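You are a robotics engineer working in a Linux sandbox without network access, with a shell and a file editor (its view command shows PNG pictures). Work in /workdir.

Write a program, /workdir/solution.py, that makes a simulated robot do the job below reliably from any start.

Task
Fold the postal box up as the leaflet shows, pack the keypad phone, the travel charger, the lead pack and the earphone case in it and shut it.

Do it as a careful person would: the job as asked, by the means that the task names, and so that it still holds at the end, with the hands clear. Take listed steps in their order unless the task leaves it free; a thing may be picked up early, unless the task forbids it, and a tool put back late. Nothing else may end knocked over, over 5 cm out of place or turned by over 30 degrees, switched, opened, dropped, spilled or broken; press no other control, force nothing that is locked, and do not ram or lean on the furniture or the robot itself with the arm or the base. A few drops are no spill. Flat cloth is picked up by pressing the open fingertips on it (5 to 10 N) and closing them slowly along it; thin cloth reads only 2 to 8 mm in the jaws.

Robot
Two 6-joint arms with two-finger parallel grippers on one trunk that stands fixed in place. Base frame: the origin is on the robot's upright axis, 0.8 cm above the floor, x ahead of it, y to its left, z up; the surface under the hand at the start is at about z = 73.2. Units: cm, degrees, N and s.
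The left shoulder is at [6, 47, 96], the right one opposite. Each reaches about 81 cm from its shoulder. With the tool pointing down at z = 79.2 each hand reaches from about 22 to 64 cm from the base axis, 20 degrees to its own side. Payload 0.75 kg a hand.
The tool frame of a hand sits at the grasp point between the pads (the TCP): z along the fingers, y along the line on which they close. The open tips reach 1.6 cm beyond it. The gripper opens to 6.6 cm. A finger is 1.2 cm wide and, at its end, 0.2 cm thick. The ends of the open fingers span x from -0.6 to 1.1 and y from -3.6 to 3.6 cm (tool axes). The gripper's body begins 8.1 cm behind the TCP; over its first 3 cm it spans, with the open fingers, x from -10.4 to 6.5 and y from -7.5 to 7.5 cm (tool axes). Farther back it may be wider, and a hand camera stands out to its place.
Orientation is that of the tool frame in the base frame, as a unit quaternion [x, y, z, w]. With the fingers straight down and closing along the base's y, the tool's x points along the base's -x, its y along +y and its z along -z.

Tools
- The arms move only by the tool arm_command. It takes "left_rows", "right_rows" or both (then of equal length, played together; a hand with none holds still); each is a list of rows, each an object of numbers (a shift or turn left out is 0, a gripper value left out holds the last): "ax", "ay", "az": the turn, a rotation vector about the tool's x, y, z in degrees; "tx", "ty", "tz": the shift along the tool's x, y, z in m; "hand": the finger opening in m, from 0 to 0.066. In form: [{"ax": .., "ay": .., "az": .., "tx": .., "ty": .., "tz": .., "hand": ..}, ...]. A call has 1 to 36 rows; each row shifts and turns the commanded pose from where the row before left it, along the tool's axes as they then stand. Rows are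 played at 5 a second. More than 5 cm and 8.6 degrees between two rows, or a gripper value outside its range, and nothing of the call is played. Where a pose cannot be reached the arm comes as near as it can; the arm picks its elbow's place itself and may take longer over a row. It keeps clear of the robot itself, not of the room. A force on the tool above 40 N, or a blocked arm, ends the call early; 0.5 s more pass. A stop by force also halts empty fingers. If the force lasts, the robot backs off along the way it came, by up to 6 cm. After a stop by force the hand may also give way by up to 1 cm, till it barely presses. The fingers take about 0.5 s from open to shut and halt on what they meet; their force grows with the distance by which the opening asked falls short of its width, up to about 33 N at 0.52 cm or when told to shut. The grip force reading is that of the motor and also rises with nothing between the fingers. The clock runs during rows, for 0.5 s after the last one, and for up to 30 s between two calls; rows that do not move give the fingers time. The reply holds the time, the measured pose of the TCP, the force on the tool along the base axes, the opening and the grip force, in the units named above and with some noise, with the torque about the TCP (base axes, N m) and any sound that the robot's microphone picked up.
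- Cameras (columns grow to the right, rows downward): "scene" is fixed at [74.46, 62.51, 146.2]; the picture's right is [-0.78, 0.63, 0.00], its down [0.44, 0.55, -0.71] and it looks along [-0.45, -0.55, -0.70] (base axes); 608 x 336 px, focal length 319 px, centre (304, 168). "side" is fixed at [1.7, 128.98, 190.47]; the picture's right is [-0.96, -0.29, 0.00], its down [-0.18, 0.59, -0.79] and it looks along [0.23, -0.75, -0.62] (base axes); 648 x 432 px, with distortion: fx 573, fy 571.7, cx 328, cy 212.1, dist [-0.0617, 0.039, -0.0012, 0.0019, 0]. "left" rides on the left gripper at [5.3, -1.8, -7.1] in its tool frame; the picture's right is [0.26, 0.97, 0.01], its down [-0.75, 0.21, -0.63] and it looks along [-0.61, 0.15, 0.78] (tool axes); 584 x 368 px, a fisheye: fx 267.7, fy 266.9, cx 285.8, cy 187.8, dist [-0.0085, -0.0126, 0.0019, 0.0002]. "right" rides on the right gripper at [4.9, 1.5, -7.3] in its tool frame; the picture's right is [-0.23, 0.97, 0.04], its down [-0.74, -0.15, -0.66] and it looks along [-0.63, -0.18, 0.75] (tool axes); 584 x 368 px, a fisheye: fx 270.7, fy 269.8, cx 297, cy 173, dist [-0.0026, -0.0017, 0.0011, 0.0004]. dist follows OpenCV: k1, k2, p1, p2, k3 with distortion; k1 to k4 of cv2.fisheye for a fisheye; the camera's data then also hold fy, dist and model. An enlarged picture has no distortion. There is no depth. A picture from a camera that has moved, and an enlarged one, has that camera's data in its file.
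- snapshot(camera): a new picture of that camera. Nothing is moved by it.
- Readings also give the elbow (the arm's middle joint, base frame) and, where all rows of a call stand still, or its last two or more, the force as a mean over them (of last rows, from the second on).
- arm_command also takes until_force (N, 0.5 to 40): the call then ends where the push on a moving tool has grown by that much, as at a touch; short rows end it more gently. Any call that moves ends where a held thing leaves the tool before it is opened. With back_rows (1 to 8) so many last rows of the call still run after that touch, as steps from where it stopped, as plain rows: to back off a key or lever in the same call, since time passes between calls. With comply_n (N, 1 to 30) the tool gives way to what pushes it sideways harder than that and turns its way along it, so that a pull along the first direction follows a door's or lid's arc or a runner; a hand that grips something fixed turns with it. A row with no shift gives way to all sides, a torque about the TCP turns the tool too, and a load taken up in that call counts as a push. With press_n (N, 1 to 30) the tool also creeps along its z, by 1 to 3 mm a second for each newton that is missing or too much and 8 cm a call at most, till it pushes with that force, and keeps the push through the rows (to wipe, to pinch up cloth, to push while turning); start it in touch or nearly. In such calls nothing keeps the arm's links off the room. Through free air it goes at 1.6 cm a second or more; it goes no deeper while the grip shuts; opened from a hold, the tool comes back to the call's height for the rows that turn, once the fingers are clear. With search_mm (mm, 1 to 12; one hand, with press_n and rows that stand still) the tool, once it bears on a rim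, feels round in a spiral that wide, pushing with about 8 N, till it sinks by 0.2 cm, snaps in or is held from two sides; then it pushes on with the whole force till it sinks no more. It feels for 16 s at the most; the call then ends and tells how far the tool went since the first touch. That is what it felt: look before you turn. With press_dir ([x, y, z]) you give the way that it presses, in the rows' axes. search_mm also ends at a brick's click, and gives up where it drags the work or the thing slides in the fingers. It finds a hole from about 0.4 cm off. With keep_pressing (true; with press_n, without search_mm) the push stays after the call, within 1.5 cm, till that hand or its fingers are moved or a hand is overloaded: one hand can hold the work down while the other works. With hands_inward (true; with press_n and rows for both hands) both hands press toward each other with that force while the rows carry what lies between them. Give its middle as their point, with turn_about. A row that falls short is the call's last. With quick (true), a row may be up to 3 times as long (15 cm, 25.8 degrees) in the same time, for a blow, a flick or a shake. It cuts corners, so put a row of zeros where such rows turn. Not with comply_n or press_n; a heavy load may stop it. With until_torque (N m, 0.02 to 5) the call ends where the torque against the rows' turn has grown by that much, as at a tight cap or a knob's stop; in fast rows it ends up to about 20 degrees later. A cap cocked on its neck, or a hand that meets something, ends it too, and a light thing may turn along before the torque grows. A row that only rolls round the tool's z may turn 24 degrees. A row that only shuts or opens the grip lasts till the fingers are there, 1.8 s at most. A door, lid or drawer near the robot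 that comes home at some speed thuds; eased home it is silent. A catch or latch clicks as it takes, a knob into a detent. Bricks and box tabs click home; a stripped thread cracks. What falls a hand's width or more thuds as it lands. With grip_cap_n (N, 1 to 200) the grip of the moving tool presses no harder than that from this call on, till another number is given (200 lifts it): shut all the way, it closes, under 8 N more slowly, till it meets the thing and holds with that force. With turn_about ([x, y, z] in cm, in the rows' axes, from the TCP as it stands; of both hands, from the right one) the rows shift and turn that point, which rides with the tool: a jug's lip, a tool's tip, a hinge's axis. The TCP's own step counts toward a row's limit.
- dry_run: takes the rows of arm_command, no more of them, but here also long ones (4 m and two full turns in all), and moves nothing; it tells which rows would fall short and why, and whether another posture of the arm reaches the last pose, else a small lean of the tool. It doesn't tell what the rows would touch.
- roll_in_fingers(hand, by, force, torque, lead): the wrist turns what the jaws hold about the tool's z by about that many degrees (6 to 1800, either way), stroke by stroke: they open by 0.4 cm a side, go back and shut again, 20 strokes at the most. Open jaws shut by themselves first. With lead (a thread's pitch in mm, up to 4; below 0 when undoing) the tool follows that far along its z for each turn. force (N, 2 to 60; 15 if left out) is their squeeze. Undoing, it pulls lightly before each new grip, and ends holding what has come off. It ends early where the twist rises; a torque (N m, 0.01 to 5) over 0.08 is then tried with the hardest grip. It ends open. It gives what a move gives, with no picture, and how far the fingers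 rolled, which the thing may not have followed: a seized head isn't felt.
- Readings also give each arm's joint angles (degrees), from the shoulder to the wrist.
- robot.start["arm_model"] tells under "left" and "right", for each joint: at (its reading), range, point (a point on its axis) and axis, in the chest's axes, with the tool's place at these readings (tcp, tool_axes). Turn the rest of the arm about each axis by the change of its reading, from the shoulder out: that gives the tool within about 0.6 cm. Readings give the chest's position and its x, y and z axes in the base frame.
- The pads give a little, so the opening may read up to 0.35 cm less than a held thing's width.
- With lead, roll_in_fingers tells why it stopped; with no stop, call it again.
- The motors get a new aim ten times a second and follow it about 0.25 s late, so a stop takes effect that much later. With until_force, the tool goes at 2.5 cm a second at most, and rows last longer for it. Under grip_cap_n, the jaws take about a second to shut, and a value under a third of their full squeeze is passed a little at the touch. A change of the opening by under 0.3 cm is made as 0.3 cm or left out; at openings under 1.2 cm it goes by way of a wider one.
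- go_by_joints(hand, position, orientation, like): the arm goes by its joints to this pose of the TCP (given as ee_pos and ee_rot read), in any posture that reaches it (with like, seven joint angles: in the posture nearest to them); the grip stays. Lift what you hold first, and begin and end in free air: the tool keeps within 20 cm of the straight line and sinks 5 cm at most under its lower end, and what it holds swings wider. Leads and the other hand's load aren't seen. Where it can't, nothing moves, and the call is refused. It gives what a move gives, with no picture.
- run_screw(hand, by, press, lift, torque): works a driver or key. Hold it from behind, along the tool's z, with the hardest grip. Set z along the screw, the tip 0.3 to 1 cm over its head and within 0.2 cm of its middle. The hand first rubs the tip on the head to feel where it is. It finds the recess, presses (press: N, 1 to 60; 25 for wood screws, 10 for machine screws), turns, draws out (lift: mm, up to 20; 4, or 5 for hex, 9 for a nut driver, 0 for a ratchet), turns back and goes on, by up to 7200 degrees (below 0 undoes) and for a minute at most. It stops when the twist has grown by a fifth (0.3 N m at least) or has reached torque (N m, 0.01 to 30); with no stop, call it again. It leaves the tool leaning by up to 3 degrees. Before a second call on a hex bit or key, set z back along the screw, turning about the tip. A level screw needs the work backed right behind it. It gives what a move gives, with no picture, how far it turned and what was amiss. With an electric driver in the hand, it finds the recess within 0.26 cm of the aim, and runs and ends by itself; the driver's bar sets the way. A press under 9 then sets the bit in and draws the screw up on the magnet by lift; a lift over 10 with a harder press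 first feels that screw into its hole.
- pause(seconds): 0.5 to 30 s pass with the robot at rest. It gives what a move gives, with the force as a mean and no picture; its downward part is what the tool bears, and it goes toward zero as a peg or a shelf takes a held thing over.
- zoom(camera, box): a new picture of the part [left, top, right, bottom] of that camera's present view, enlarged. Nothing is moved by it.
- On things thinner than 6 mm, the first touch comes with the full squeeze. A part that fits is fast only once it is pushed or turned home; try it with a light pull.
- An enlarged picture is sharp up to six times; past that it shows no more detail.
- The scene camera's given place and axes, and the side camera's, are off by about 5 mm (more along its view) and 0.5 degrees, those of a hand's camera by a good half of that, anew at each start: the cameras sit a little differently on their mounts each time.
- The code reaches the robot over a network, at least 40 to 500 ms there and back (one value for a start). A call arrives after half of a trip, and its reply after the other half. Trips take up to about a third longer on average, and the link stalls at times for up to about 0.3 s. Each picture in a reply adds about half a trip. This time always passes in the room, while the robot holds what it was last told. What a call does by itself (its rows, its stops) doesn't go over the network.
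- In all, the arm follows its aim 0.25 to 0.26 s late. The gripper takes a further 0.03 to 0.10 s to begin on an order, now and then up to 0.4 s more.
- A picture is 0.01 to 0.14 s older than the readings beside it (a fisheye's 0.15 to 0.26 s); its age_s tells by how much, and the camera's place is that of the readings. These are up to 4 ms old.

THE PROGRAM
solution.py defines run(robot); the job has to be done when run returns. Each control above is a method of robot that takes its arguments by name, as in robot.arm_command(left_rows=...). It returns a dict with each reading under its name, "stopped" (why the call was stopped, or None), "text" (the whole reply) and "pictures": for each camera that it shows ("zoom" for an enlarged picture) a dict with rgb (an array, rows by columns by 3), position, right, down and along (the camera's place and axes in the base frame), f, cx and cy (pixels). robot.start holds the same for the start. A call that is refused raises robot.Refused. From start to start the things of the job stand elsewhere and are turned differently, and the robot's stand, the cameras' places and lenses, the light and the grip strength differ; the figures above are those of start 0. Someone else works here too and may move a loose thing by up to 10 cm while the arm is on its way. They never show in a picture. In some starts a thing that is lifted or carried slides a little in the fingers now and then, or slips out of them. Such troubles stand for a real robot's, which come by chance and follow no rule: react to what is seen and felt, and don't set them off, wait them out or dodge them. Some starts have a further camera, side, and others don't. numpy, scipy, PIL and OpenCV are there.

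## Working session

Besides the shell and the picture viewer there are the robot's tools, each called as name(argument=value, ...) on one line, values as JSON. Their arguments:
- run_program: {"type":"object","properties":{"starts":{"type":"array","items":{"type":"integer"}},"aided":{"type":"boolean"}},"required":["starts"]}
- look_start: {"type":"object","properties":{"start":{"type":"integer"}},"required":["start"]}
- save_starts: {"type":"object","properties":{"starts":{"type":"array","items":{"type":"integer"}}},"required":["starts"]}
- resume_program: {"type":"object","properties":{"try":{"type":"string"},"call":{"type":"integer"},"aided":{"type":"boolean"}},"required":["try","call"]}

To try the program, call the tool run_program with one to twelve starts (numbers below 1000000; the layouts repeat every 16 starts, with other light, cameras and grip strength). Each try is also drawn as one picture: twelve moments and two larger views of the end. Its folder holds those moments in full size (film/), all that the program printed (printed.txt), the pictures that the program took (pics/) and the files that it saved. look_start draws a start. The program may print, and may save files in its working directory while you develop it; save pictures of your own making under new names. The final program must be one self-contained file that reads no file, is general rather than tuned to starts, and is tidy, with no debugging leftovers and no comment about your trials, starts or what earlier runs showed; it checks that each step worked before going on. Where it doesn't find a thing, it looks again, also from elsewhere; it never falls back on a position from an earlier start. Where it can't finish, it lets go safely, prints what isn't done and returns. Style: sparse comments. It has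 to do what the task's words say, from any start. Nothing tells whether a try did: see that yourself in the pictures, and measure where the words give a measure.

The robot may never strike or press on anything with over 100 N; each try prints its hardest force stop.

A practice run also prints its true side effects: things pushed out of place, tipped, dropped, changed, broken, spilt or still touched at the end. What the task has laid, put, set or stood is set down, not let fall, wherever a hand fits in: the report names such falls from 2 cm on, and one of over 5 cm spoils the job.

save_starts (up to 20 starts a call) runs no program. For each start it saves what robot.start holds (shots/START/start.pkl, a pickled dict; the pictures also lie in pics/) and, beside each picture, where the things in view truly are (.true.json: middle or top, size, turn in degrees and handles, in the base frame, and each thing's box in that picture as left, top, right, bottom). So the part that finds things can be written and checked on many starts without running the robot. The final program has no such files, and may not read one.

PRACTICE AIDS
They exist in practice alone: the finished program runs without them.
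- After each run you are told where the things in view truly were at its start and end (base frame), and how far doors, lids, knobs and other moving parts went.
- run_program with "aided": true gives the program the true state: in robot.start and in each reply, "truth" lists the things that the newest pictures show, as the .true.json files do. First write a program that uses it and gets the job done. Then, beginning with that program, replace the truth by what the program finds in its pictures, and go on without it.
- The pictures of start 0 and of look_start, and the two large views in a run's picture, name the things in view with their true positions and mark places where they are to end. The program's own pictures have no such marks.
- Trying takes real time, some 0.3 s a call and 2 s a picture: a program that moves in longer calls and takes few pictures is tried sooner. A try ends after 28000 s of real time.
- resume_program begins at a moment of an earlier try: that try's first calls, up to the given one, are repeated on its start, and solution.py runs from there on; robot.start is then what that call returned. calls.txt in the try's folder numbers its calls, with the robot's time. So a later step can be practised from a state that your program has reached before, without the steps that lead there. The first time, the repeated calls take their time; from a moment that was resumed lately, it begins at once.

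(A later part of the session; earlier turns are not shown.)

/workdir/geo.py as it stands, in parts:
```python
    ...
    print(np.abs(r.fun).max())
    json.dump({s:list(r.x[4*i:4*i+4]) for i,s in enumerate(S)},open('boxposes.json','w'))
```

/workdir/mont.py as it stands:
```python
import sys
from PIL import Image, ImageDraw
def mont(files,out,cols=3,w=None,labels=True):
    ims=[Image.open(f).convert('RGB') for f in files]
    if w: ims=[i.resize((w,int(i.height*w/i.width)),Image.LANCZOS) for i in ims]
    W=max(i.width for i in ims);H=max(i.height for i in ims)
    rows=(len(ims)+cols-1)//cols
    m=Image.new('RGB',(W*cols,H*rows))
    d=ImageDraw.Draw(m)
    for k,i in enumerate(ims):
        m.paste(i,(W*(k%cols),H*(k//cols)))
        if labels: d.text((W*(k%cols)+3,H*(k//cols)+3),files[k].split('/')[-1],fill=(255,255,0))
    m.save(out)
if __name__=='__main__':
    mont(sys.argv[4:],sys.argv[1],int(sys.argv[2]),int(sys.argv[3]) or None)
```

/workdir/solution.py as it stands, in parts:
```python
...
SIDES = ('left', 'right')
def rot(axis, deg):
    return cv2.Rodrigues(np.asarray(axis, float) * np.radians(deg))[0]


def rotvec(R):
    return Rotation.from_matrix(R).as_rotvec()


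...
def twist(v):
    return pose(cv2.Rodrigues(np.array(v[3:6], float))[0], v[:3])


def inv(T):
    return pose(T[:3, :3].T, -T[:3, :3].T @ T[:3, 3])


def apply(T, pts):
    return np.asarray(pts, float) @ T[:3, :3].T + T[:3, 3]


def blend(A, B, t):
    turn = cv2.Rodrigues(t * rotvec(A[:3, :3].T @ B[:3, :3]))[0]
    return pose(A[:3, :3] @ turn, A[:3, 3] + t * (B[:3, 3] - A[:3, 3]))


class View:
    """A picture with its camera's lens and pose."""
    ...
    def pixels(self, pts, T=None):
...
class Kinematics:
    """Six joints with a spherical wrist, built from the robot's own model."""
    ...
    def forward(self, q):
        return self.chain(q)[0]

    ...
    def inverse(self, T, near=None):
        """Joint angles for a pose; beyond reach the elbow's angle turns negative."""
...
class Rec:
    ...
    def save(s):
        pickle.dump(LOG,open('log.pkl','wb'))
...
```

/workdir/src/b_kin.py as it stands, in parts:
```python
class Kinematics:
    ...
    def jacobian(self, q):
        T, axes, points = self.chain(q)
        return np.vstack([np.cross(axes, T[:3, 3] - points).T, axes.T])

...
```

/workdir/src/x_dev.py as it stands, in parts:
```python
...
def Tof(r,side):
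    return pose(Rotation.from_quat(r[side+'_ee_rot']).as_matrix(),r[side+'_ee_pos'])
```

View /tmp/a.png

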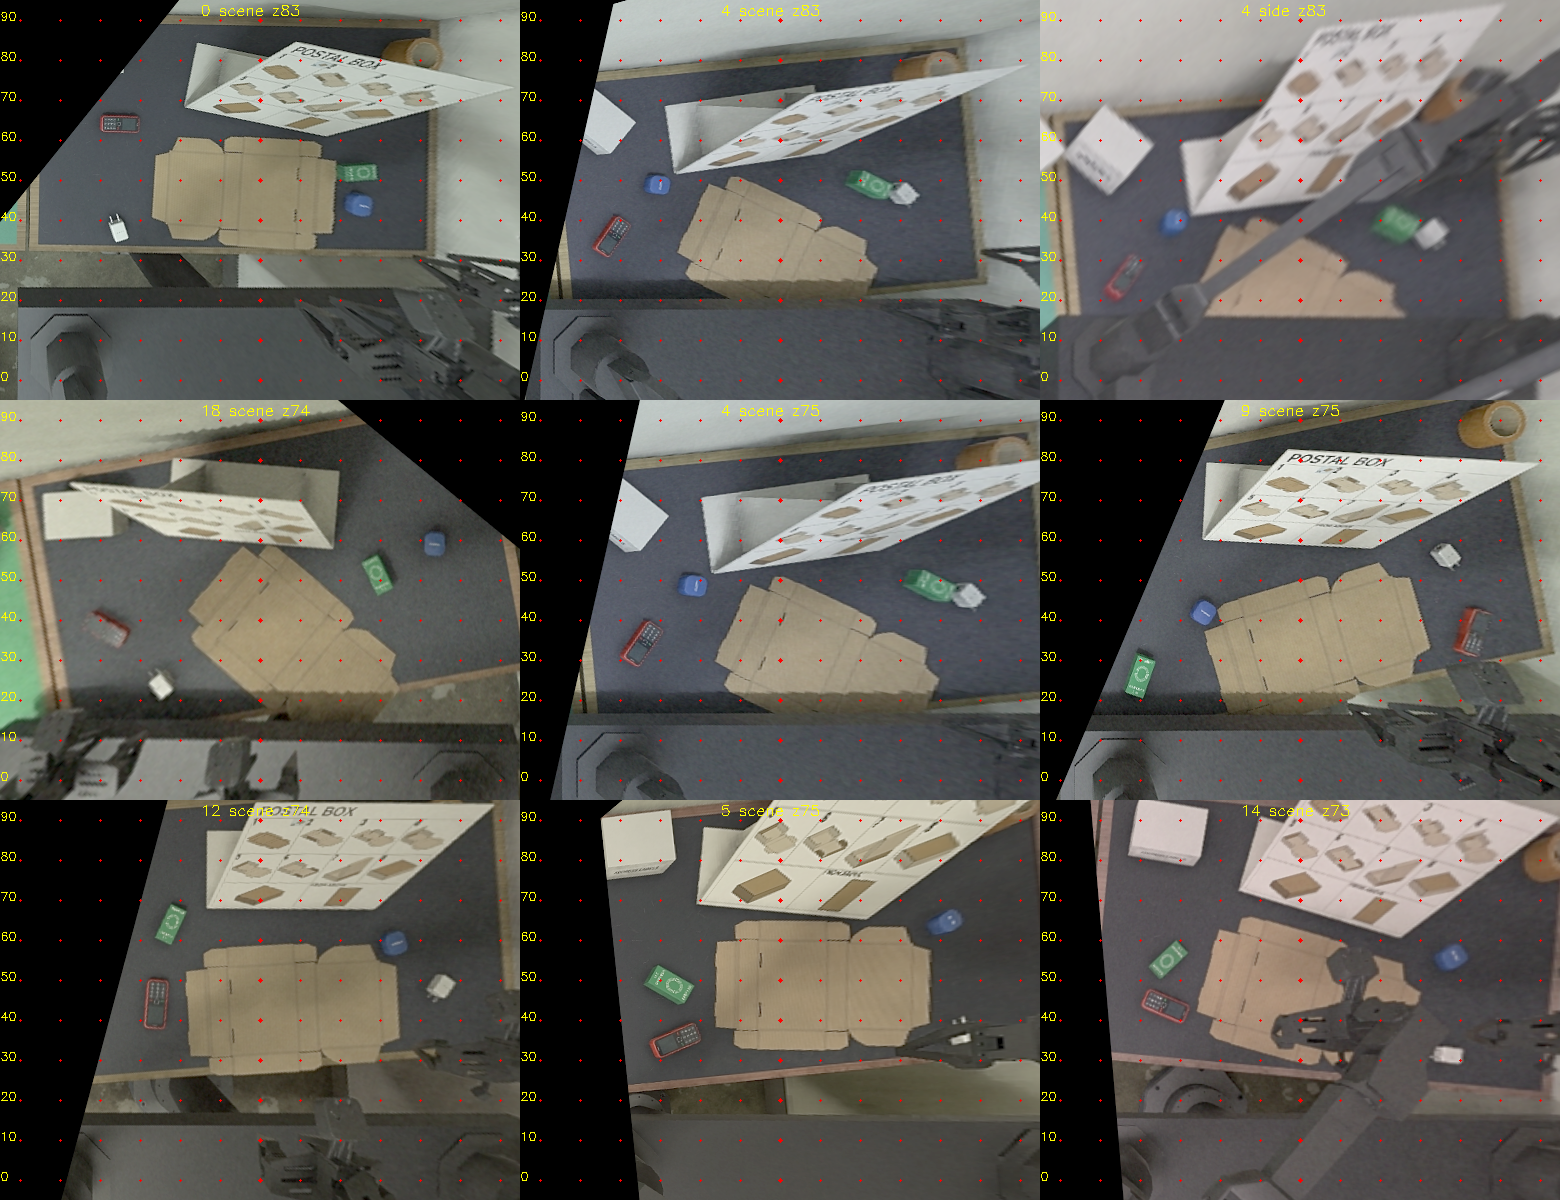

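```bash
cd /workdir; cat > src/d_arm.py <<'E'

class Failed(Exception):
    pass


class Arm:
    """One arm: maps between its readings and the true tool pose, and makes up for the joints' friction."""

    FRICTION = np.array([0.25, 0.58, 0.3, 0.15, 0.08, 0.33])

    def __init__(self, start, side):
        self.side, self.sign = side, 1 if side == 'left' else -1
        self.kin = Kinematics(start, side)
        self.errors = np.zeros(18)
        self.read(start)
        self.camera = inv(self.reading) @ View(start['pictures'][side]).T
        self.bias = np.array([0, -0.3, 0, 0, 0, 0])
        self.restart()

    def read(self, reply):
        self.reading = pose(Rotation.from_quat(reply[self.side + '_ee_rot']).as_matrix(), reply[self.side + '_ee_pos'])
        self.q = self.kin.inverse(self.reading, np.array(reply[self.side + '_joint angles'])[self.kin.used])
        self.opening = reply[self.side + '_grip_width']
        self.grip = reply[self.side + '_finger_force']
        self.force = np.array(reply.get(self.side + '_mean force', reply[self.side + '_force']))

    def restart(self):
        self.command, self.aim, self.way = self.reading, self.q, np.zeros(6)

    def mount(self, errors=None):
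        errors = self.errors if errors is None else errors
        return pose(p=self.kin.shoulder) @ twist(errors[:6]) @ pose(p=-self.kin.shoulder)

    def true_pose(self, q, errors=None):
        errors = self.errors if errors is None else errors
        return self.mount(errors) @ self.kin.forward(q + errors[6:12])

    def camera_pose(self, q, errors=None):
        errors = self.errors if errors is None else errors
        return self.true_pose(q, errors) @ self.camera @ twist(errors[12:])

    def joints(self, T, near=None):
        return self.kin.inverse(inv(self.mount()) @ T, near) - self.errors[6:12]

    @property
    def pose(self):
        return self.true_pose(self.q)

    @property
    def goal(self):
        return self.true_pose(self.aim)

    def row(self, q, opening=None):
        self.way = np.clip(self.way + (q - self.aim) / 0.08, -1, 1)
        T = self.kin.forward(q + self.way * self.FRICTION + self.bias)
        step = inv(self.command) @ T
        self.command, self.aim = T, q
        row = dict(zip(('tx', 'ty', 'tz', 'ax', 'ay', 'az'),
                       map(float, [*step[:3, 3] / 100, *np.degrees(rotvec(step[:3, :3]))])))
        if opening is not None:
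            row['hand'] = min(float(opening) / 100, 0.066)
        return row

E
cat > src/x_m2.py <<'E'
np.set_printoptions(precision=2,suppress=True,linewidth=170)
DOWN=np.diag([-1.,1,-1])
TIP=np.array([0.28,0,1.65])
def aim(head,tilt,roll=0):
    return rot(Z,head)@rot(Y,-tilt)@DOWN@rot(Z,roll)
def at(R,p,pt=TIP): return pose(R,np.asarray(p)-R@pt)
class M:
    def __init__(s,robot):
        s.robot=robot; s.A={k:Arm(robot.start,k) for k in SIDES}; s.r=robot.start; s.T={}
        s.tr(s.r)
    def tr(s,r):
        s.T={t['name'].replace('postal box ',''):t for t in r.get('truth',[])}
    def ang(s): return {k:t['now'] for k,t in s.T.items() if abs(t.get('now',0))>0.5},[s.T.get('postal box',{}).get(k) for k in('centre','yaw','tilt')]
    def play(s,a,qs,hand=None,hold=0,**kw):
        rows=[a.row(q,hand) for q in qs]+[{'tx':0}]*hold
        for i in range(0,len(rows),36):
            s.r=s.robot.arm_command(**{a.side+'_rows':rows[i:i+36]},**kw)
            if s.r['stopped'] or 'short' in s.r['text']: print('!!',s.r['stopped'],[l for l in s.r['text'].split('\n') if 'short' in l])
        for b in s.A.values(): b.read(s.r)
        s.tr(s.r)
    def joint(s,a,T,**kw):
        p=a.aim;b=a.joints(T);print('joint',a.side,b)
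        n=int(max(np.abs(b-p)[:3].sum()/3,np.abs(b-p).sum()/6))+1
        s.play(a,[p+(b-p)*(i+1)/n for i in range(n)],**kw)
    def go(s,a,*Ts,step=2,astep=5,**kw):
        A=a.goal;qs=[a.aim]
        for T in Ts:
            n=int(max(np.linalg.norm(T[:3,3]-A[:3,3])/step,np.degrees(np.linalg.norm(rotvec(A[:3,:3].T@T[:3,:3])))/astep))+1
            for i in range(n): qs.append(a.joints(blend(A,T,(i+1)/n),qs[-1]))
            A=T
        s.play(a,qs[1:],**kw)
    def trim(s,a,n=2):
        for i in range(n):
            a.bias=a.bias+0.8*(a.aim-a.q); s.play(a,[a.aim])
    def zoom(s,cam,p,r=20):
        V=View(s.robot.start['pictures'][cam]);u=V.pixels(p);w=r*V.f[0]/np.linalg.norm(p-V.T[:3,3])
        r=s.robot.zoom(camera=cam,box=[int(max(u[0]-w,0)),int(max(u[1]-w*.6,0)),int(min(u[0]+w,V.w)),int(min(u[1]+w*.6,V.h))]);s.tr(r)
E
cat > /tmp/cal5.py <<'E'
for f in ('a_base','b_kin','c_box','d_arm','x_dev','x_m2'): exec(open(f'src/{f}.py').read())
O=pickle.load(open('/tmp/cal.pkl','rb'));out={}
for run in sorted({o['run'] for o in O}):
  st=pickle.load(open(run+'/log.pkl','rb'))[0][2]
  for s in SIDES:
    a=Arm(st,s);D=[o for o in O if o['run']==run and o['side']==s and o['cnt']>70]
    for o in D:
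        o['q']=a.kin.inverse(o['T'],o['q']);o['L']=np.linalg.cholesky(np.linalg.inv(np.linalg.inv(o['H'])*0.4**2+np.diag([.02**2]*3+[.0005**2]*3))).T
    sg=np.r_[[.4]*3,[.006]*3,.7,.7,.7,2,2,2,[.35]*3,[.005]*3]
    r=least_squares(lambda x:np.concatenate([o['L']@np.r_[(E:=inv(o['C'])@a.camera_pose(o['q'],x*sg))[:3,3],rotvec(E[:3,:3])] for o in D]+[x]),np.zeros(18),loss='soft_l1',f_scale=2)
    out[int(run.split('start')[1]),s]=[round(float(v),5) for v in r.x*sg]
open('/tmp/calv.py','w').write('CAL='+repr(out)+'\nBP='+open('boxposes.json').read()+'\n')
E
python3 /tmp/cal5.py
cat > /tmp/e3.py <<'E'
def run(robot):
    robot=Rec(robot); m=M(robot)
    L,R=m.A['left'],m.A['right']
    for a in (L,R): a.errors=np.array(CAL[12,a.side])
    b=BP['12'];B=pose(rot(Z,np.degrees(b[3])),b[:3]);Bi=inv(B)
    P=lambda *p:apply(B,p)
    def st(a,tag): print(tag,'aim',apply(Bi@a.goal,TIP),'is',apply(Bi@a.pose,TIP),a.force,*m.ang())
    try:
        m.joint(L,at(aim(-90,0,0),[26,20,92]),hand=0)
        Rr=aim(50,25,0)
        m.joint(R,at(Rr,P(-3,0,8)),hand=6.6);m.go(R,at(Rr,P(-3,0,1.5)));m.trim(R);st(R,'R')
        for z in (0.8,0.4,0,-0.4,-0.8,-1.2,-1.6):
            m.go(R,at(Rr,P(-3,0,z)));st(R,'R')
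        Rl=aim(-86,25,0)
        m.joint(L,at(Rl,P(16.8,-3,8)));m.go(L,at(Rl,P(16.8,-3,1.2)));m.trim(L);st(L,'L')
        robot.snapshot(camera='left')
        m.zoom('scene',P(5,0,0))
        for z in (0.5,0,-0.3):
            m.go(L,at(Rl,P(16.8,-3,z)));st(L,'L')
        for x in (16,15,14):
            m.go(L,at(Rl,P(x,-3,-0.2)),step=.5);st(L,'L')
        for z in (0.3,0.8,1.4,2):
            m.go(L,at(Rl,P(14,-3,z)),step=.3);st(L,'L')
        m.zoom('scene',P(5,0,0))
        robot.snapshot(camera='left')
        for x in (17,13,17,11.5,17,10.5,17,9.5,17,8,17):
            m.go(L,at(Rl,P(x,-3,2)),step=.6);st(L,'L')
        m.zoom('scene',P(5,0,0))
        for t in (1,3,10,30):
            m.tr(robot.pause(seconds=t));print(t,m.ang())
    finally:
        robot.save()
E
cat src/{a_base,b_kin,c_box,d_arm,x_dev,x_m2}.py /tmp/calv.py /tmp/e3.py > solution.py
```

```text
(no output)
```

run_program(starts=[12], aided=true)

```text
start 12: the program ran to its end; ended at 117 s after 46 calls; force stops 0; side effects: post box is still touched; picture: runs/007_start12/film.png
truly, at the start (base frame, cm): postal box middle [42.2, -2.1, 73.6], turned -176.0 degrees; keypad phone middle [43.6, 25.2, 74.2], turned 86.0 degrees; postal box inside top [42.2, -2.2, 73.7], turned -176.0 degrees; travel charger middle [47.7, -45.6, 74.5], turned 55.0 degrees; lead pack middle [63.3, 21.8, 74.5], turned -115.0 degrees; earphone case middle [59.1, -34.2, 74.4], turned -70.0 degrees; postal box lid middle [43.5, -23.7, 73.6], turned to 0.0 degrees (shut 90.0, open 0.0); postal box right lid wing middle [31.0, -24.8, 73.6], turned to 0.0 degrees (shut 90.0, open 0.0); postal box back wall middle [42.9, -13.2, 73.6], turned to -0.0 degrees (shut 90.0, open 0.0);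 postal box lid flap middle [44.2, -33.9, 73.6], turned to 0.0 degrees (shut 90.0, open 0.0); postal box right back ear middle [29.3, -13.9, 73.6], turned to 0.0 degrees (shut 90.0, open 0.0); postal box left lid wing middle [56.1, -23.3, 73.6], turned to 0.0 degrees (shut 90.0, open 0.0); postal box left back ear middle [56.5, -12.3, 73.6], turned to 0.0 degrees (shut 90.0, open 0.0); postal box right side middle [28.6, -2.9, 73.6], turned to 0.0 degrees (shut 90.0, open 0.0); postal box right front ear middle [27.9, 8.3, 73.6], turned to -0.0 degrees (shut 90.0, open 0.0); postal box wall top middle [41.3, 11.8, 73.6], turned to -0.0 degrees (shut 90.0, open 0.0)
truly, at the end (base frame, cm): postal box middle [42.8, -1.4, 73.6], turned -176.0 degrees; keypad phone middle [43.6, 25.2, 74.2], turned 86.0 degrees; postal box inside top [42.8, -1.5, 73.7], turned -176.0 degrees; travel charger middle [47.7, -45.6, 74.5], turned 55.0 degrees; lead pack middle [63.3, 21.8, 74.5], turned -115.0 degrees; earphone case middle [59.1, -34.2, 74.4], turned -70.0 degrees; postal box right side middle [29.2, -2.2, 73.6], turned to 0.0 degrees (shut 90.0, open 0.0); postal box right front ear middle [28.5, 9.0, 73.6], turned to 0.0 degrees (shut 90.0, open 0.0); postal box left side middle [56.4, -0.5, 73.6], turned to 0.0 degrees (shut 90.0, open 0.0); postal box back wall middle [43.5, -12.5, 73.6], turned to 0.0 degrees (shut 90.0, open 0.0); postal box front wall middle [42.1, 9.7, 73.6], turned to 0.0 degrees (shut 90.0, open 0.0); postal box wall top middle [41.9, 12.5, 73.6], turned to -0.0 degrees (shut 90.0, open 0.0); postal box left back ear middle [57.0, -11.6, 73.6], turned to 0.0 degrees (shut 90.0, open 0.0); postal box right back ear middle [29.9, -13.2, 73.6],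 turned to 0.0 degrees (shut 90.0, open 0.0); postal box left front ear middle [55.7, 10.7, 73.6], turned to 0.0 degrees (shut 90.0, open 0.0); postal box inner wall middle [41.8, 15.3, 73.6], turned to -0.0 degrees (shut 90.0, open 0.0)
truly, parts that move: postal box lid turns from 90 (shut) to 0 (open) degrees: 0 at the start, 0 to 0 on the way, 0 at the end; postal box right lid wing turns from 90 (shut) to 0 (open) degrees: 0 at the start, 0 to 0 on the way, 0 at the end; postal box back wall turns from 90 (shut) to 0 (open) degrees: -0 at the start, -0 to -0 on the way, 0 at the end; postal box lid flap turns from 90 (shut) to 0 (open) degrees: 0 at the start, 0 to 0 on the way, 0 at the end; postal box right back ear turns from 90 (shut) to 0 (open) degrees: 0 at the start, 0 to 0 on the way, 0 at the end; postal box left lid wing turns from 90 (shut) to 0 (open) degrees: 0 at the start, 0 to 0 on the way, 0 at the end; postal box left back ear turns from 90 (shut) to 0 (open) degrees: 0 at the start, 0 to 0 on the way, 0 at the end; postal box right side turns from 90 (shut) to 0 (open) degrees: 0 at the start, 0 to 0 on the way, 0 at the end
2.92  1.87] [0.3 1.6 4.1] {} [[42.7, -1.5, 73.6], -177.0, 0]
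!! None ["left hand out of reach, approached as far as the arm can: row 1 (row 1: the arm would meet the robot's body; short by 0.5 cm and 0.0 degrees)"]
L aim [16.8 -3.  -0. ] is [16.68 -2.92  1.87] [-0.9  0.6  3. ] {} [[42.7, -1.5, 73.6], -177.0, 0]
!! None ["left hand out of reach, approached as far as the arm can: row 1 (row 1: the arm would meet the robot's body; short by 0.3 cm and 0.0 degrees)"]
L aim [16.8 -3.  -0.3] is [16.68 -2.92  1.87] [-0.1  1.3  2.9] {} [[42.7, -1.5, 73.6], -177.0, 0]
L aim [16.  -3.  -0.2] is [16.09 -3.2   1.63] [-4.7  8.   3.6] {} [[42.7, -1.5, 73.6], -177.0, 0]
L aim [15.  -3.  -0.2] is [15.18 -3.2   1.58] [-5.6  6.8  4.5] {} [[42.7, -1.5, 73.6], -177.0, 0]
L aim [14.  -3.  -0.2] is [14.14 -3.15  1.57] [-5.4  7.8  3.8] {} [[42.7, -1.5, 73.6], -177.0, 0]
L aim [14.  -3.   0.3] is [14.26 -3.28  1.65] [-0.4 -0.5 -5.7] {} [[42.7, -1.4, 73.6], -177.0, 0]
L aim [14.  -3.   0.8] is [14.18 -3.07  2.38] [ 3.8 -6.  -6.6] {} [[42.7, -1.4, 73.6], -177.0, 0]
L aim [14.  -3.   1.4] is [14.11 -3.06  3.06] [ 3.4 -7.4 -6.2] {} [[42.7, -1.4, 73.6], -177.0, 0]
L aim [14. -3.  2.] is [14.26 -3.21  3.37] [ 1.8 -3.7 -7.1] {} [[42.7, -1.4, 73.6], -177.0, 0]
L aim [16.99 -3.    2.  ] is [16.94 -3.03  3.75] [ 6.6 -8.1 -5.9] {} [[42.7, -1.4, 73.6], -177.0, 0]
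L aim [13. -3.  2.] is [13.25 -2.98  3.71] [-6.5  8.2  3.6] {} [[42.7, -1.4, 73.6], -177.0, 0]
L aim [16.99 -3.    2.  ] is [16.96 -3.06  3.76] [ 5.7 -8.6 -6.1] {} [[42.7, -1.4, 73.6], -177.0, 0]
L aim [11.5 -3.   2. ] is [11.71 -3.01  3.75] [-6.5  7.9  3.4] {} [[42.7, -1.4, 73.6], -177.0, 0]
L aim [16.99 -3.    2.  ] is [16.91 -3.08  3.83] [ 5.8 -8.4 -6.7] {} [[42.7, -1.4, 73.6], -177.0, 0]
L aim [10.5 -3.   2. ] is [10.76 -3.08  3.66] [-6.6  7.8  4.3] {} [[42.7, -1.4, 73.6], -177.0, 0]
L aim [16.99 -3.    2.  ] is [16.96 -3.04  3.79] [ 6.4 -8.7 -6.4] {} [[42.7, -1.4, 73.6], -177.0, 0]
L aim [ 9.5 -3.   2. ] is [ 9.82 -2.95  3.73] [-6.9  8.6  3.9] {} [[42.8, -1.4, 73.6], -177.0, 0]
L aim [16.99 -3.    2.  ] is [16.98 -3.12  3.8 ] [ 5.6 -7.8 -5. ] {} [[42.8, -1.4, 73.6], -177.0, 0]
L aim [ 8. -3.  2.] is [ 8.36 -2.95  3.58] [-7.1  8.1  2.9] {} [[42.8, -1.4, 73.6], -177.0, 0]
L aim [16.99 -3.    2.  ] is [16.97 -3.12  3.8 ] [ 5.8 -8.6 -5.9] {} [[42.8, -1.4, 73.6], -177.0, 0]
1 ({}, [[42.8, -1.4, 73.6], -177.0, 0])
3 ({}, [[42.8, -1.4, 73.6], -176.0, 0])
10 ({}, [[42.8, -1.4, 73.6], -176.0, 0])
30 ({}, [[42.8, -1.4, 73.6], -176.0, 0])
```

```bash
cd /workdir; D=$(ls -d runs/*|tail -1); head -22 $D/printed.txt; python3 mont.py /tmp/a.png 3 0 $(ls $D/pics/*.png | tail -n +5)
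```

```text
joint left [ 53.51   0.32 113.96   0.51  65.22 -35.71]
joint right [49.36 40.42 76.67  0.66 36.53 -0.89]
R aim [-2.99 -0.01  1.5 ] is [-3.04 -0.09  1.37] [3.4 3.7 0.5] {} [[42.2, -2.1, 73.6], -176.0, 0]
R aim [-2.99 -0.01  0.8 ] is [-3.03 -0.05  1.05] [-2.7 -2.9  4. ] {} [[42.2, -2.1, 73.6], -176.0, 0]
R aim [-2.99 -0.01  0.4 ] is [-3.08 -0.07  0.64] [-2.6 -4.   3.3] {} [[42.2, -2.1, 73.6], -176.0, 0]
R aim [-2.99 -0.01 -0.  ] is [-3.13 -0.1   0.42] [-3.2 -5.4  4. ] {} [[42.2, -2.1, 73.6], -176.0, 0]
R aim [-2.99 -0.01 -0.4 ] is [-3.23 -0.23  0.38] [-5.5 -6.1  8.6] {} [[42.3, -2.0, 73.6], -176.0, 0]
R aim [-2.99 -0.01 -0.8 ] is [-3.29 -0.31  0.39] [ -9.1 -10.7  12.2] {} [[42.4, -1.9, 73.6], -177.0, 0]
R aim [-2.99 -0.01 -1.2 ] is [-3.46 -0.47  0.38] [ -8.9 -10.5  14.5] {} [[42.5, -1.7, 73.6], -177.0, 0]
R aim [-2.99 -0.01 -1.6 ] is [-3.61 -0.64  0.38] [ -8.6 -10.8  17.4] {} [[42.7, -1.5, 73.6], -177.0, 0]
joint left [ 63.88  26.67 102.05  19.44  28.72 -36.1 ]
!! None ["left hand out of reach, approached as far as the arm can: row 4 (row 4: the arm would meet the robot's body; short by 0.5 cm and 0.0 degrees)"]
!! None ["left hand out of reach, approached as far as the arm can: row 1 (row 1: the arm would meet the robot's body; short by 0.5 cm and 0.0 degrees)"]
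!! None ["left hand out of reach, approached as far as the arm can: row 1 (row 1: the arm would meet the robot's body; short by 0.6 cm and 0.0 degrees)"]
L aim [16.79 -3.    1.2 ] is [16.68 -2.92  1.87] [-0.9  1.9  3.6] {} [[42.7, -1.5, 73.6], -177.0, 0]
!! None ["left hand out of reach, approached as far as the arm can: row 1 (row 1: the arm would meet the robot's body; short by 0.5 cm and 0.0 degrees)"]
L aim [16.8 -3.   0.5] is [16.68 -2.92  1.87] [0.3 1.6 4.1] {} [[42.7, -1.5, 73.6], -177.0, 0]
!! None ["left hand out of reach, approached as far as the arm can: row 1 (row 1: the arm would meet the robot's body; short by 0.5 cm and 0.0 degrees)"]
L aim [16.8 -3.  -0. ] is [16.68 -2.92  1.87] [-0.9  0.6  3. ] {} [[42.7, -1.5, 73.6], -177.0, 0]
!! None ["left hand out of reach, approached as far as the arm can: row 1 (row 1: the arm would meet the robot's body; short by 0.3 cm and 0.0 degrees)"]
L aim [16.8 -3.  -0.3] is [16.68 -2.92  1.87] [-0.1  1.3  2.9] {} [[42.7, -1.5, 73.6], -177.0, 0]
L aim [16.  -3.  -0.2] is [16.09 -3.2   1.63] [-4.7  8.   3.6] {} [[42.7, -1.5, 73.6], -177.0, 0]
```

View /tmp/a.png

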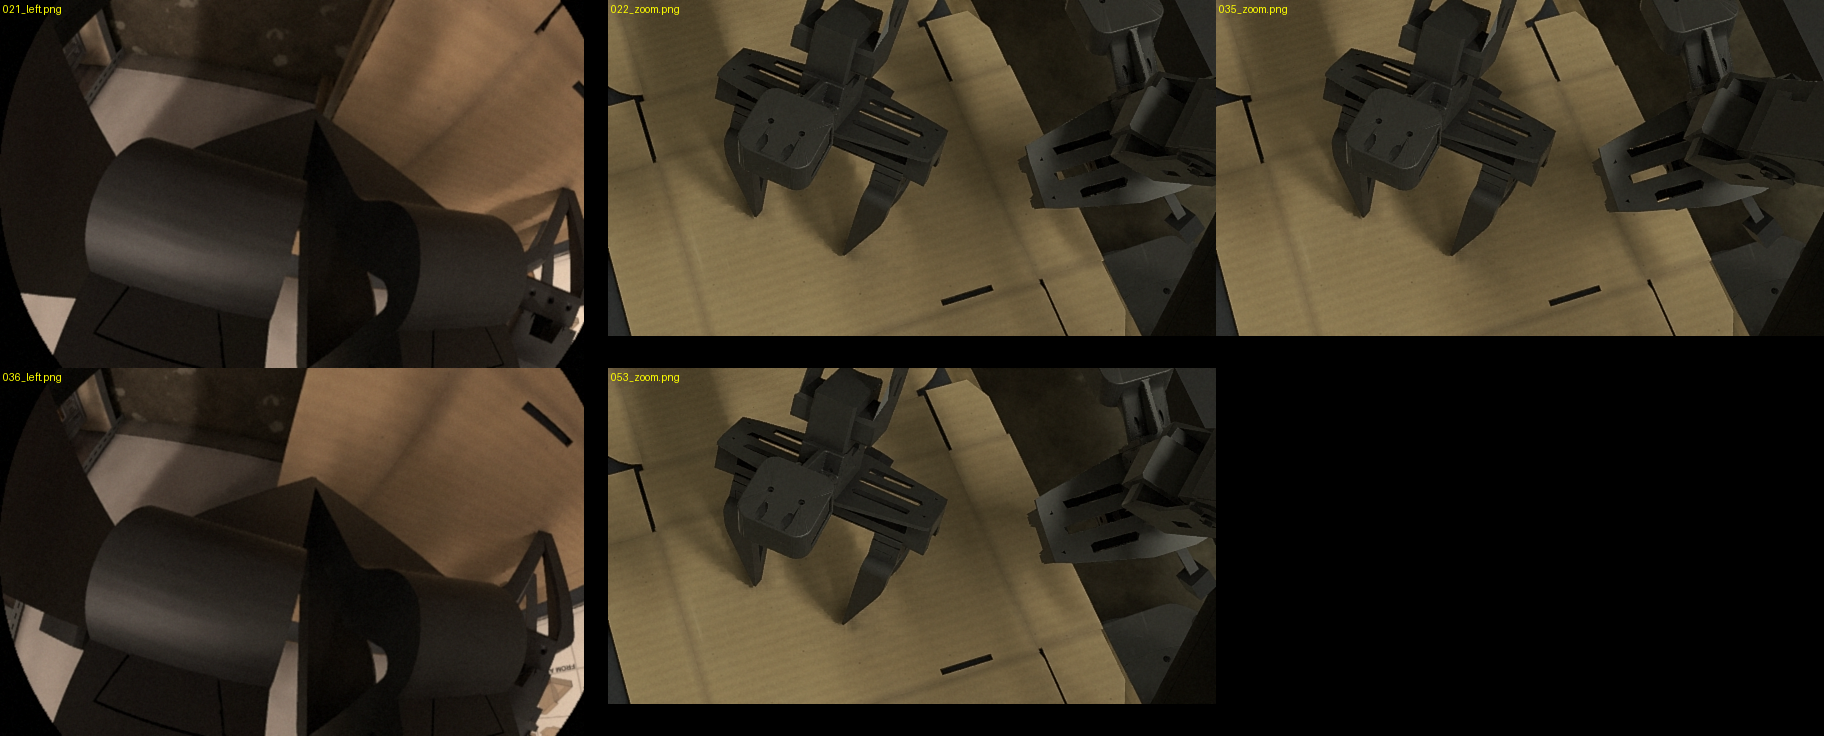

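```bash
cd /workdir; cat > /tmp/kp.py <<'E'
for f in ('a_base','b_kin','c_box','d_arm','x_dev','x_m2'): exec(open(f'src/{f}.py').read())
import sys
for run in sys.argv[1:]:
  L=pickle.load(open(run+'/log.pkl','rb'));st=L[0][2]
  for s in SIDES:
    K=Kinematics(st,s);C=Tof(st,s);A=[];Bq=[];ok=True
    for n,k,r in L:
        if n=='arm_command' and s+'_rows' in k:
            for w in k[s+'_rows']: C=C@twist(np.r_[[100*w.get(c,0) for c in('tx','ty','tz')],np.radians([w.get(c,0) for c in('ax','ay','az')])])
            if 'short' in r['text']: break
            c=K.inverse(C);q=K.inverse(Tof(r,s),c);J=K.jacobian(q);J[:3]/=100
            A.append(J.T@np.r_[r.get(s+'_mean force',r[s+'_force']),r[s+'_moment']]);Bq.append(np.radians(c-q))
    A=np.array(A);Bq=np.array(Bq)
    if len(A)>5:
        print(run,s,np.array([np.polyfit(Bq[:,j],A[:,j],1)[0] for j in range(6)]),'corr',np.array([np.corrcoef(Bq[:,j],A[:,j])[0,1] for j in range(6)]))
        if len(A)<15: print(np.c_[np.degrees(Bq),A])
E
python3 /tmp/kp.py runs/007* runs/006_start12
```

```text
runs/007_start12 right [-158.35 -177.61 -174.15    2.7    76.97   -1.64] corr [-0.41 -0.92 -0.9   0.14  0.34 -0.16]
[[ 0.37  0.26 -0.11  0.69 -0.51 -0.59 -0.35 -0.58  1.8   0.01  1.42  0.1 ]
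 [ 0.24  0.09  0.52  0.99 -0.71 -0.97 -0.06 -1.68  0.65  0.02  0.84  0.04]
 [ 0.26 -0.11  0.92  0.81 -0.76 -0.89  0.13 -1.73 -1.4   0.14 -0.44  0.12]
 [ 0.26 -0.29  0.91  0.69 -0.39 -0.85 -0.18 -1.12 -1.79  0.01 -0.8   0.06]
 [ 0.29  0.23  0.45  0.67 -0.73 -0.82  0.02 -1.45  0.22  0.09  0.51  0.09]
 [ 0.27  0.22  0.25  0.88 -0.44 -0.99 -0.41 -0.9   0.7   0.04  0.67  0.08]
 [ 0.33  0.4   0.24  0.62 -0.45 -0.57 -0.68 -0.99  1.02 -0.01  0.89  0.07]
 [ 0.31  0.77  0.1   0.61 -0.15 -0.64  0.15 -3.26  0.28  0.06  0.9   0.01]
 [ 0.27  1.2   0.09  0.84 -0.34 -0.82 -0.09 -4.17  1.21  0.07  1.66  0.08]
 [ 0.32  1.44  0.34  0.61 -0.41 -0.54 -0.06 -5.62  0.32  0.06  1.39  0.06]
 [ 0.31  1.75  0.41  0.63 -0.29 -0.67 -0.31 -7.37 -0.66  0.03  1.11  0.05]]
runs/006_start12 left [ -23.02   12.95 -367.    -12.03   -2.03   -9.26] corr [-0.19  0.17 -0.85 -0.38 -0.   -0.66]
runs/006_start12 right [  -3.12  -56.8  -205.03   -2.92 -109.97  -11.57] corr [-0.03 -0.49 -0.58 -0.09 -0.32 -0.68]
```

```bash
cd /workdir; python3 - <<'E'
s=open('src/d_arm.py').read()
s=s.replace("""    FRICTION = np.array([0.25, 0.58, 0.3, 0.15, 0.08, 0.33])
""","""    FRICTION = np.array([0.25, 0.58, 0.3, 0.15, 0.08, 0.33])
    STIFFNESS = np.array([43, 265, 227, 10, 37, 10.4])
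""")
s=s.replace("""    def row(self, q, opening=None):
        self.way = np.clip(self.way + (q - self.aim) / 0.08, -1, 1)
        T = self.kin.forward(q + self.way * self.FRICTION + self.bias)
        step = inv(self.command) @ T
        self.command, self.aim = T, q
""","""    def row(self, q, push, opening=None):
        strain = np.degrees(self.kin.jacobian(q)[:3].T @ push / 100 / self.STIFFNESS)
        self.way = np.clip(self.way + (q - self.aim) / 0.08 + (strain - self.strain) / 0.4, -1, 1)
        T = self.kin.forward(q + strain + self.way * self.FRICTION + self.bias)
        step = inv(self.command) @ T
        self.command, self.aim, self.push, self.strain = T, q, push, strain
""")
s=s.replace("""        self.command, self.aim, self.way = self.reading, self.q, np.zeros(6)
""","""        self.command, self.aim, self.push = self.reading, self.q, np.zeros(3)
        self.way = self.strain = np.zeros(6)
""")
open('src/d_arm.py','w').write(s)
s=open('src/x_m2.py').read()
s=s.replace("""hold=0,**kw):
        rows=[a.row(q,hand) for q in qs]""","""hold=0,push=None,**kw):
        p0=a.push;p1=p0 if push is None else np.asarray(push,float)
        n=int(np.abs(np.degrees(a.kin.jacobian(qs[-1])[:3].T@(p1-p0)/100/a.STIFFNESS)).max()/1.0)+1
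        qs=list(qs)+[qs[-1]]*max(0,n-len(qs))
        rows=[a.row(q,p0+(p1-p0)*(i+1)/len(qs),hand) for i,q in enumerate(qs)]""")
open('src/x_m2.py','w').write(s)
E
cat > /tmp/e3.py <<'E'
def run(robot):
    robot=Rec(robot); m=M(robot)
    L,R=m.A['left'],m.A['right']
    for a in (L,R): a.errors=np.array(CAL[12,a.side])
    b=BP['12'];B=pose(rot(Z,np.degrees(b[3])),b[:3]);Bi=inv(B)
    P=lambda *p:apply(B,p)
    D=lambda *p:B[:3,:3]@np.array(p,float)
    def st(a,tag): print(tag,'aim',apply(Bi@a.goal,TIP),'is',apply(Bi@a.pose,TIP),a.force,*m.ang())
    try:
        m.joint(L,at(aim(-70,0,0),[28,20,92]),hand=0)
        Rr=aim(50,30,0)
        m.joint(R,at(Rr,P(-5,0,8)),hand=6.6);m.go(R,at(Rr,P(-5,0,1.5)));m.trim(R);st(R,'R')
        m.go(R,at(Rr,P(-5,0,0.3)),step=.3);st(R,'R')
        for f in (4,8,12):
            m.play(R,[R.aim],push=(0,0,-f));st(R,'R')
        Rl=aim(-86,15,-90)
        m.joint(L,at(Rl,P(17,-4,8)));m.go(L,at(Rl,P(17,-4,1.2)));m.trim(L);st(L,'L')
        for z in (0.3,-0.2):
            m.go(L,at(Rl,P(17,-4,z)));st(L,'L')
        m.go(L,at(Rl,P(16.5,-4,-.2)),push=D(-2,0,0));st(L,'L')
        for z in (0.1,0.5,1,1.5,2):
            m.go(L,at(Rl,P(11.64+np.sqrt(4.9**2-z*z),-4,z)),step=.2);st(L,'L')
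        m.zoom('scene',P(5,0,0))
        robot.snapshot(camera='right');m.zoom('scene',P(5,0,0))
        m.go(L,at(Rl,P(17.5,-4,2)),push=(0,0,0));st(L,'L')
        m.go(L,at(Rl,P(17.5,-4,0.0)));st(L,'L')
        m.go(L,at(Rl,P(16,-4,0.1)),at(Rl,P(15.3,-4,2)),step=.3);st(L,'L')
        for x in (17,13.5,17,12,17,11,17,10,17,8.5,17):
            m.go(L,at(Rl,P(x,-4,2)),step=.6);st(L,'L')
        m.zoom('scene',P(5,0,0))
        for t in (1,3,10,30):
            m.tr(robot.pause(seconds=t));print(t,m.ang())
    finally:
        robot.save()
E
cat src/{a_base,b_kin,c_box,d_arm,x_dev,x_m2}.py /tmp/calv.py /tmp/e3.py > solution.py
```

```text
(no output)
```

run_program(starts=[12], aided=true)

```text
start 12: the program ran to its end; ended at 118 s after 43 calls; force stops 0; side effects: post box is still touched; picture: runs/008_start12/film.png
truly, at the start (base frame, cm): postal box middle [42.2, -2.1, 73.6], turned -176.0 degrees; keypad phone middle [43.6, 25.2, 74.2], turned 86.0 degrees; postal box inside top [42.2, -2.2, 73.7], turned -176.0 degrees; travel charger middle [47.7, -45.6, 74.5], turned 55.0 degrees; lead pack middle [63.3, 21.8, 74.5], turned -115.0 degrees; earphone case middle [59.1, -34.2, 74.4], turned -70.0 degrees; postal box lid middle [43.5, -23.7, 73.6], turned to 0.0 degrees (shut 90.0, open 0.0); postal box right lid wing middle [31.0, -24.8, 73.6], turned to 0.0 degrees (shut 90.0, open 0.0); postal box back wall middle [42.9, -13.2, 73.6], turned to -0.0 degrees (shut 90.0, open 0.0); postal box lid flap middle [44.2, -33.9, 73.6], turned to 0.0 degrees (shut 90.0, open 0.0); postal box right back ear middle [29.3, -13.9, 73.6], turned to 0.0 degrees (shut 90.0, open 0.0); postal box left lid wing middle [56.1, -23.3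, 73.6], turned to 0.0 degrees (shut 90.0, open 0.0); postal box left back ear middle [56.5, -12.3, 73.6], turned to 0.0 degrees (shut 90.0, open 0.0); postal box right side middle [28.6, -2.9, 73.6], turned to 0.0 degrees (shut 90.0, open 0.0); postal box right front ear middle [27.9, 8.3, 73.6], turned to -0.0 degrees (shut 90.0, open 0.0); postal box wall top middle [41.3, 11.8, 73.6], turned to -0.0 degrees (shut 90.0, open 0.0)
truly, at the end (base frame, cm): postal box middle [42.1, -2.2, 73.6], turned -177.0 degrees; keypad phone middle [43.6, 25.2, 74.2], turned 86.0 degrees; postal box inside top [42.1, -2.3, 73.7], turned -177.0 degrees; travel charger middle [47.7, -45.6, 74.5], turned 55.0 degrees; lead pack middle [63.3, 21.8, 74.5], turned -115.0 degrees; earphone case middle [59.1, -34.2, 74.4], turned -70.0 degrees; postal box right side middle [28.5, -3.0, 73.6], turned to 1.0 degrees (shut 90.0, open 0.0); postal box right front ear middle [27.8, 8.2, 73.6], turned to 0.0 degrees (shut 90.0, open 0.0); postal box left side middle [55.7, -1.3, 73.6], turned to 0.0 degrees (shut 90.0, open 0.0); postal box back wall middle [42.8, -13.3, 73.6], turned to 0.0 degrees (shut 90.0, open 0.0); postal box front wall middle [41.4, 8.9, 73.6], turned to 0.0 degrees (shut 90.0, open 0.0); postal box left back ear middle [56.4, -12.4, 73.6], turned to 0.0 degrees (shut 90.0, open 0.0); postal box left front ear middle [55.0, 9.9, 73.6], turned to 0.0 degrees (shut 90.0, open 0.0); postal box wall top middle [41.3, 11.7, 73.6], turned to -0.0 degrees (shut 90.0, open 0.0); postal box right back ear middle [29.2, -14.0, 73.6], turned to 0.0 degrees (shut 90.0, open 0.0); postal box inner wall middle [41.1, 14.5, 73.6], turned to -0.0 degrees (shut 90.0, open 0.0)
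truly, parts that move: postal box lid turns from 90 (shut) to 0 (open) degrees: 0 at the start, 0 to 0 on the way, 0 at the end; postal box right lid wing turns from 90 (shut) to 0 (open) degrees: 0 at the start, 0 to 0 on the way, 0 at the end; postal box back wall turns from 90 (shut) to 0 (open) degrees: -0 at the start, -0 to -0 on the way, 0 at the end; postal box lid flap turns from 90 (shut) to 0 (open) degrees: 0 at the start, 0 to 0 on the way, 0 at the end; postal box right back ear turns from 90 (shut) to 0 (open) degrees: 0 at the start, 0 to 0 on the way, 0 at the end; postal box left lid wing turns from 90 (shut) to 0 (open) degrees: 0 at the start, 0 to 0 on the way, 0 at the end; postal box left back ear turns from 90 (shut) to 0 (open) degrees: 0 at the start, 0 to 0 on the way, 0 at the end; postal box right side turns from 90 (shut) to 0 (open) degrees: 0 at the start, 0 to 4.1 on the way, 1 at the end
2  6.8  5.7] {} [[42.2, -2.1, 73.6], -176.0, 0]
L aim [16.53 -4.    0.1 ] is [16.65 -4.21 -0.36] [-2.2 -5.9 -7.3] {} [[42.2, -2.1, 73.6], -176.0, 0]
L aim [16.5 -4.   0.5] is [16.66 -4.21 -0.01] [-0.3 -8.6 -8.2] {'right side': 4.1} [[42.2, -2.1, 73.6], -176.0, 0]
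L aim [16.43 -4.    1.  ] is [15.16 -4.65  0.64] [ 1.  -1.2 -5.7] {'right side': 1.3} [[42.2, -2.1, 73.6], -176.0, 0]
L aim [16.29 -4.    1.5 ] is [15.13 -4.61  1.24] [-0.2 -0.2 -5.5] {'right side': 1.3} [[42.2, -2.1, 73.6], -176.0, 0]
L aim [16.1 -4.   2. ] is [15.   -4.58  1.66] [-0.7 -0.3 -6.3] {'right side': 1.3} [[42.1, -2.1, 73.6], -176.0, 0]
L aim [17.49 -4.    2.  ] is [17.51 -4.09  1.77] [ 5.4 -9.4 -5.7] {'right side': 1.3} [[42.1, -2.1, 73.6], -176.0, 0]
L aim [17.49 -4.   -0.  ] is [17.43 -3.97  0.05] [ 1.2 -1.5  3.7] {'right side': 1.3} [[42.1, -2.1, 73.6], -176.0, 0]
L aim [15.29 -4.    2.  ] is [15.55 -4.21  1.64] [-0.3  0.7 -6.2] {'right side': 1.1} [[42.1, -2.1, 73.6], -176.0, 0]
L aim [16.99 -4.    2.  ] is [16.98 -4.15  1.71] [ 5.8 -9.5 -6.7] {'right side': 1.1} [[42.1, -2.1, 73.6], -176.0, 0]
L aim [13.49 -4.    2.  ] is [13.76 -4.09  1.85] [-6.   8.9  3.1] {'right side': 1.1} [[42.1, -2.1, 73.6], -176.0, 0]
L aim [16.99 -4.    2.  ] is [17.02 -4.14  1.75] [  5.9 -10.5  -5.5] {'right side': 1.1} [[42.1, -2.1, 73.6], -176.0, 0]
L aim [11.99 -4.    2.  ] is [12.29 -3.99  1.82] [-6.1  8.3  2.2] {'right side': 1.1} [[42.1, -2.1, 73.6], -176.0, 0]
L aim [16.99 -4.    2.  ] is [17.06 -3.97  1.71] [ 6.3 -9.9 -5.7] {'right side': 1.1} [[42.1, -2.1, 73.6], -176.0, 0]
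L aim [10.99 -4.    2.  ] is [11.32 -4.01  1.79] [-6.6  9.2  3.3] {'right side': 1.1} [[42.1, -2.1, 73.6], -176.0, 0]
L aim [16.99 -4.    2.  ] is [17.01 -4.01  1.71] [ 5.8 -9.3 -5.8] {'right side': 1.1} [[42.1, -2.1, 73.6], -176.0, 0]
L aim [ 9.99 -4.    2.  ] is [10.37 -4.01  1.75] [-7.1  8.6  4. ] {'right side': 1.1} [[42.1, -2.2, 73.6], -176.0, 0]
L aim [16.99 -4.    2.  ] is [17.08 -3.99  1.71] [ 6.1 -8.9 -5.7] {'right side': 1.1} [[42.1, -2.2, 73.6], -176.0, 0]
L aim [ 8.49 -4.01  2.  ] is [ 8.78 -3.93  1.74] [-7.   9.   3.3] {'right side': 1.0} [[42.1, -2.2, 73.6], -176.0, 0]
L aim [16.99 -4.    2.  ] is [16.96 -3.99  1.71] [ 5.8 -8.3 -4.8] {'right side': 1.0} [[42.1, -2.2, 73.6], -176.0, 0]
1 ({'right side': 1.0}, [[42.1, -2.2, 73.6], -176.0, 0])
3 ({'right side': 1.0}, [[42.1, -2.2, 73.6], -176.0, 0])
10 ({'right side': 1.0}, [[42.1, -2.2, 73.6], -177.0, 0])
30 ({'right side': 1.0}, [[42.1, -2.2, 73.6], -177.0, 0])
```

```bash
cd /workdir; D=$(ls -d runs/*|tail -1); head -8 $D/printed.txt; python3 mont.py /tmp/a.png 3 0 $(ls $D/pics/*.png | tail -n +6)
```

```text
joint left [ 50.71   2.54 111.19   0.52  65.77 -18.51]
joint right [47.71 40.74 77.89  2.41 30.02 -3.82]
R aim [-4.99 -0.01  1.5 ] is [-5.2  -0.18  1.58] [2.6 3.1 1.7] {} [[42.2, -2.1, 73.6], -176.0, 0]
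R aim [-4.99 -0.01  0.3 ] is [-5.11 -0.15  0.63] [-2.  -2.8  4.1] {} [[42.2, -2.1, 73.6], -176.0, 0]
R aim [-4.99 -0.01  0.3 ] is [-5.05 -0.07  0.43] [1.9 1.1 5.7] {} [[42.2, -2.1, 73.6], -176.0, 0]
R aim [-4.99 -0.01  0.3 ] is [-5.01 -0.04  0.41] [5.3 6.2 7.2] {} [[42.2, -2.1, 73.6], -176.0, 0]
R aim [-4.99 -0.01  0.3 ] is [-4.99 -0.04  0.39] [ 9.4 12.  11.7] {} [[42.2, -2.1, 73.6], -176.0, 0]
joint left [64.86 28.62 95.77  8.63 41.32 64.24]
```

```bash
cd /workdir; python3 - <<'E'
s=open('/tmp/e3.py').read()
a=s.index("        for z in (0.3,-0.2):");b=s.index("        for x in (17,13.5")
s=s[:a]+"""        m.go(L,at(Rl,P(17,-4,-0.05)));st(L,'L')
        m.go(L,at(Rl,P(16.5,-4,-.05)),push=D(-5,0,0));st(L,'L')
        m.go(L,at(Rl,P(16.4,-4,1.2)),step=.3);st(L,'L')
        m.go(L,at(Rl,P(15.9,-4,2.5)),step=.3,push=D(-3,0,0));st(L,'L')
        m.go(L,at(Rl,P(17.8,-4,2)),push=(0,0,0));st(L,'L')
        m.go(L,at(Rl,P(17.8,-4,-1.0)));st(L,'L')
        m.go(L,at(Rl,P(16.3,-4,-1)),at(Rl,P(16,-4,0.1)),at(Rl,P(14.8,-4,1)),at(Rl,P(14.5,-4,2)),step=.3);st(L,'L')
"""+s[b:]
s=s.replace("(17,13.5,17,12,17,11,17,10,17,8.5,17)","(17,13,17,12,17,11,17,10,17,8.5,17,7,17)")
s=s.replace("for f in (4,8,12)","for f in (12,)").replace(",*m.ang())",",m.ang()[0])")
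open('/tmp/e3.py','w').write(s)
E
cat src/{a_base,b_kin,c_box,d_arm,x_dev,x_m2}.py /tmp/calv.py /tmp/e3.py > solution.py
```

```text
(no output)
```

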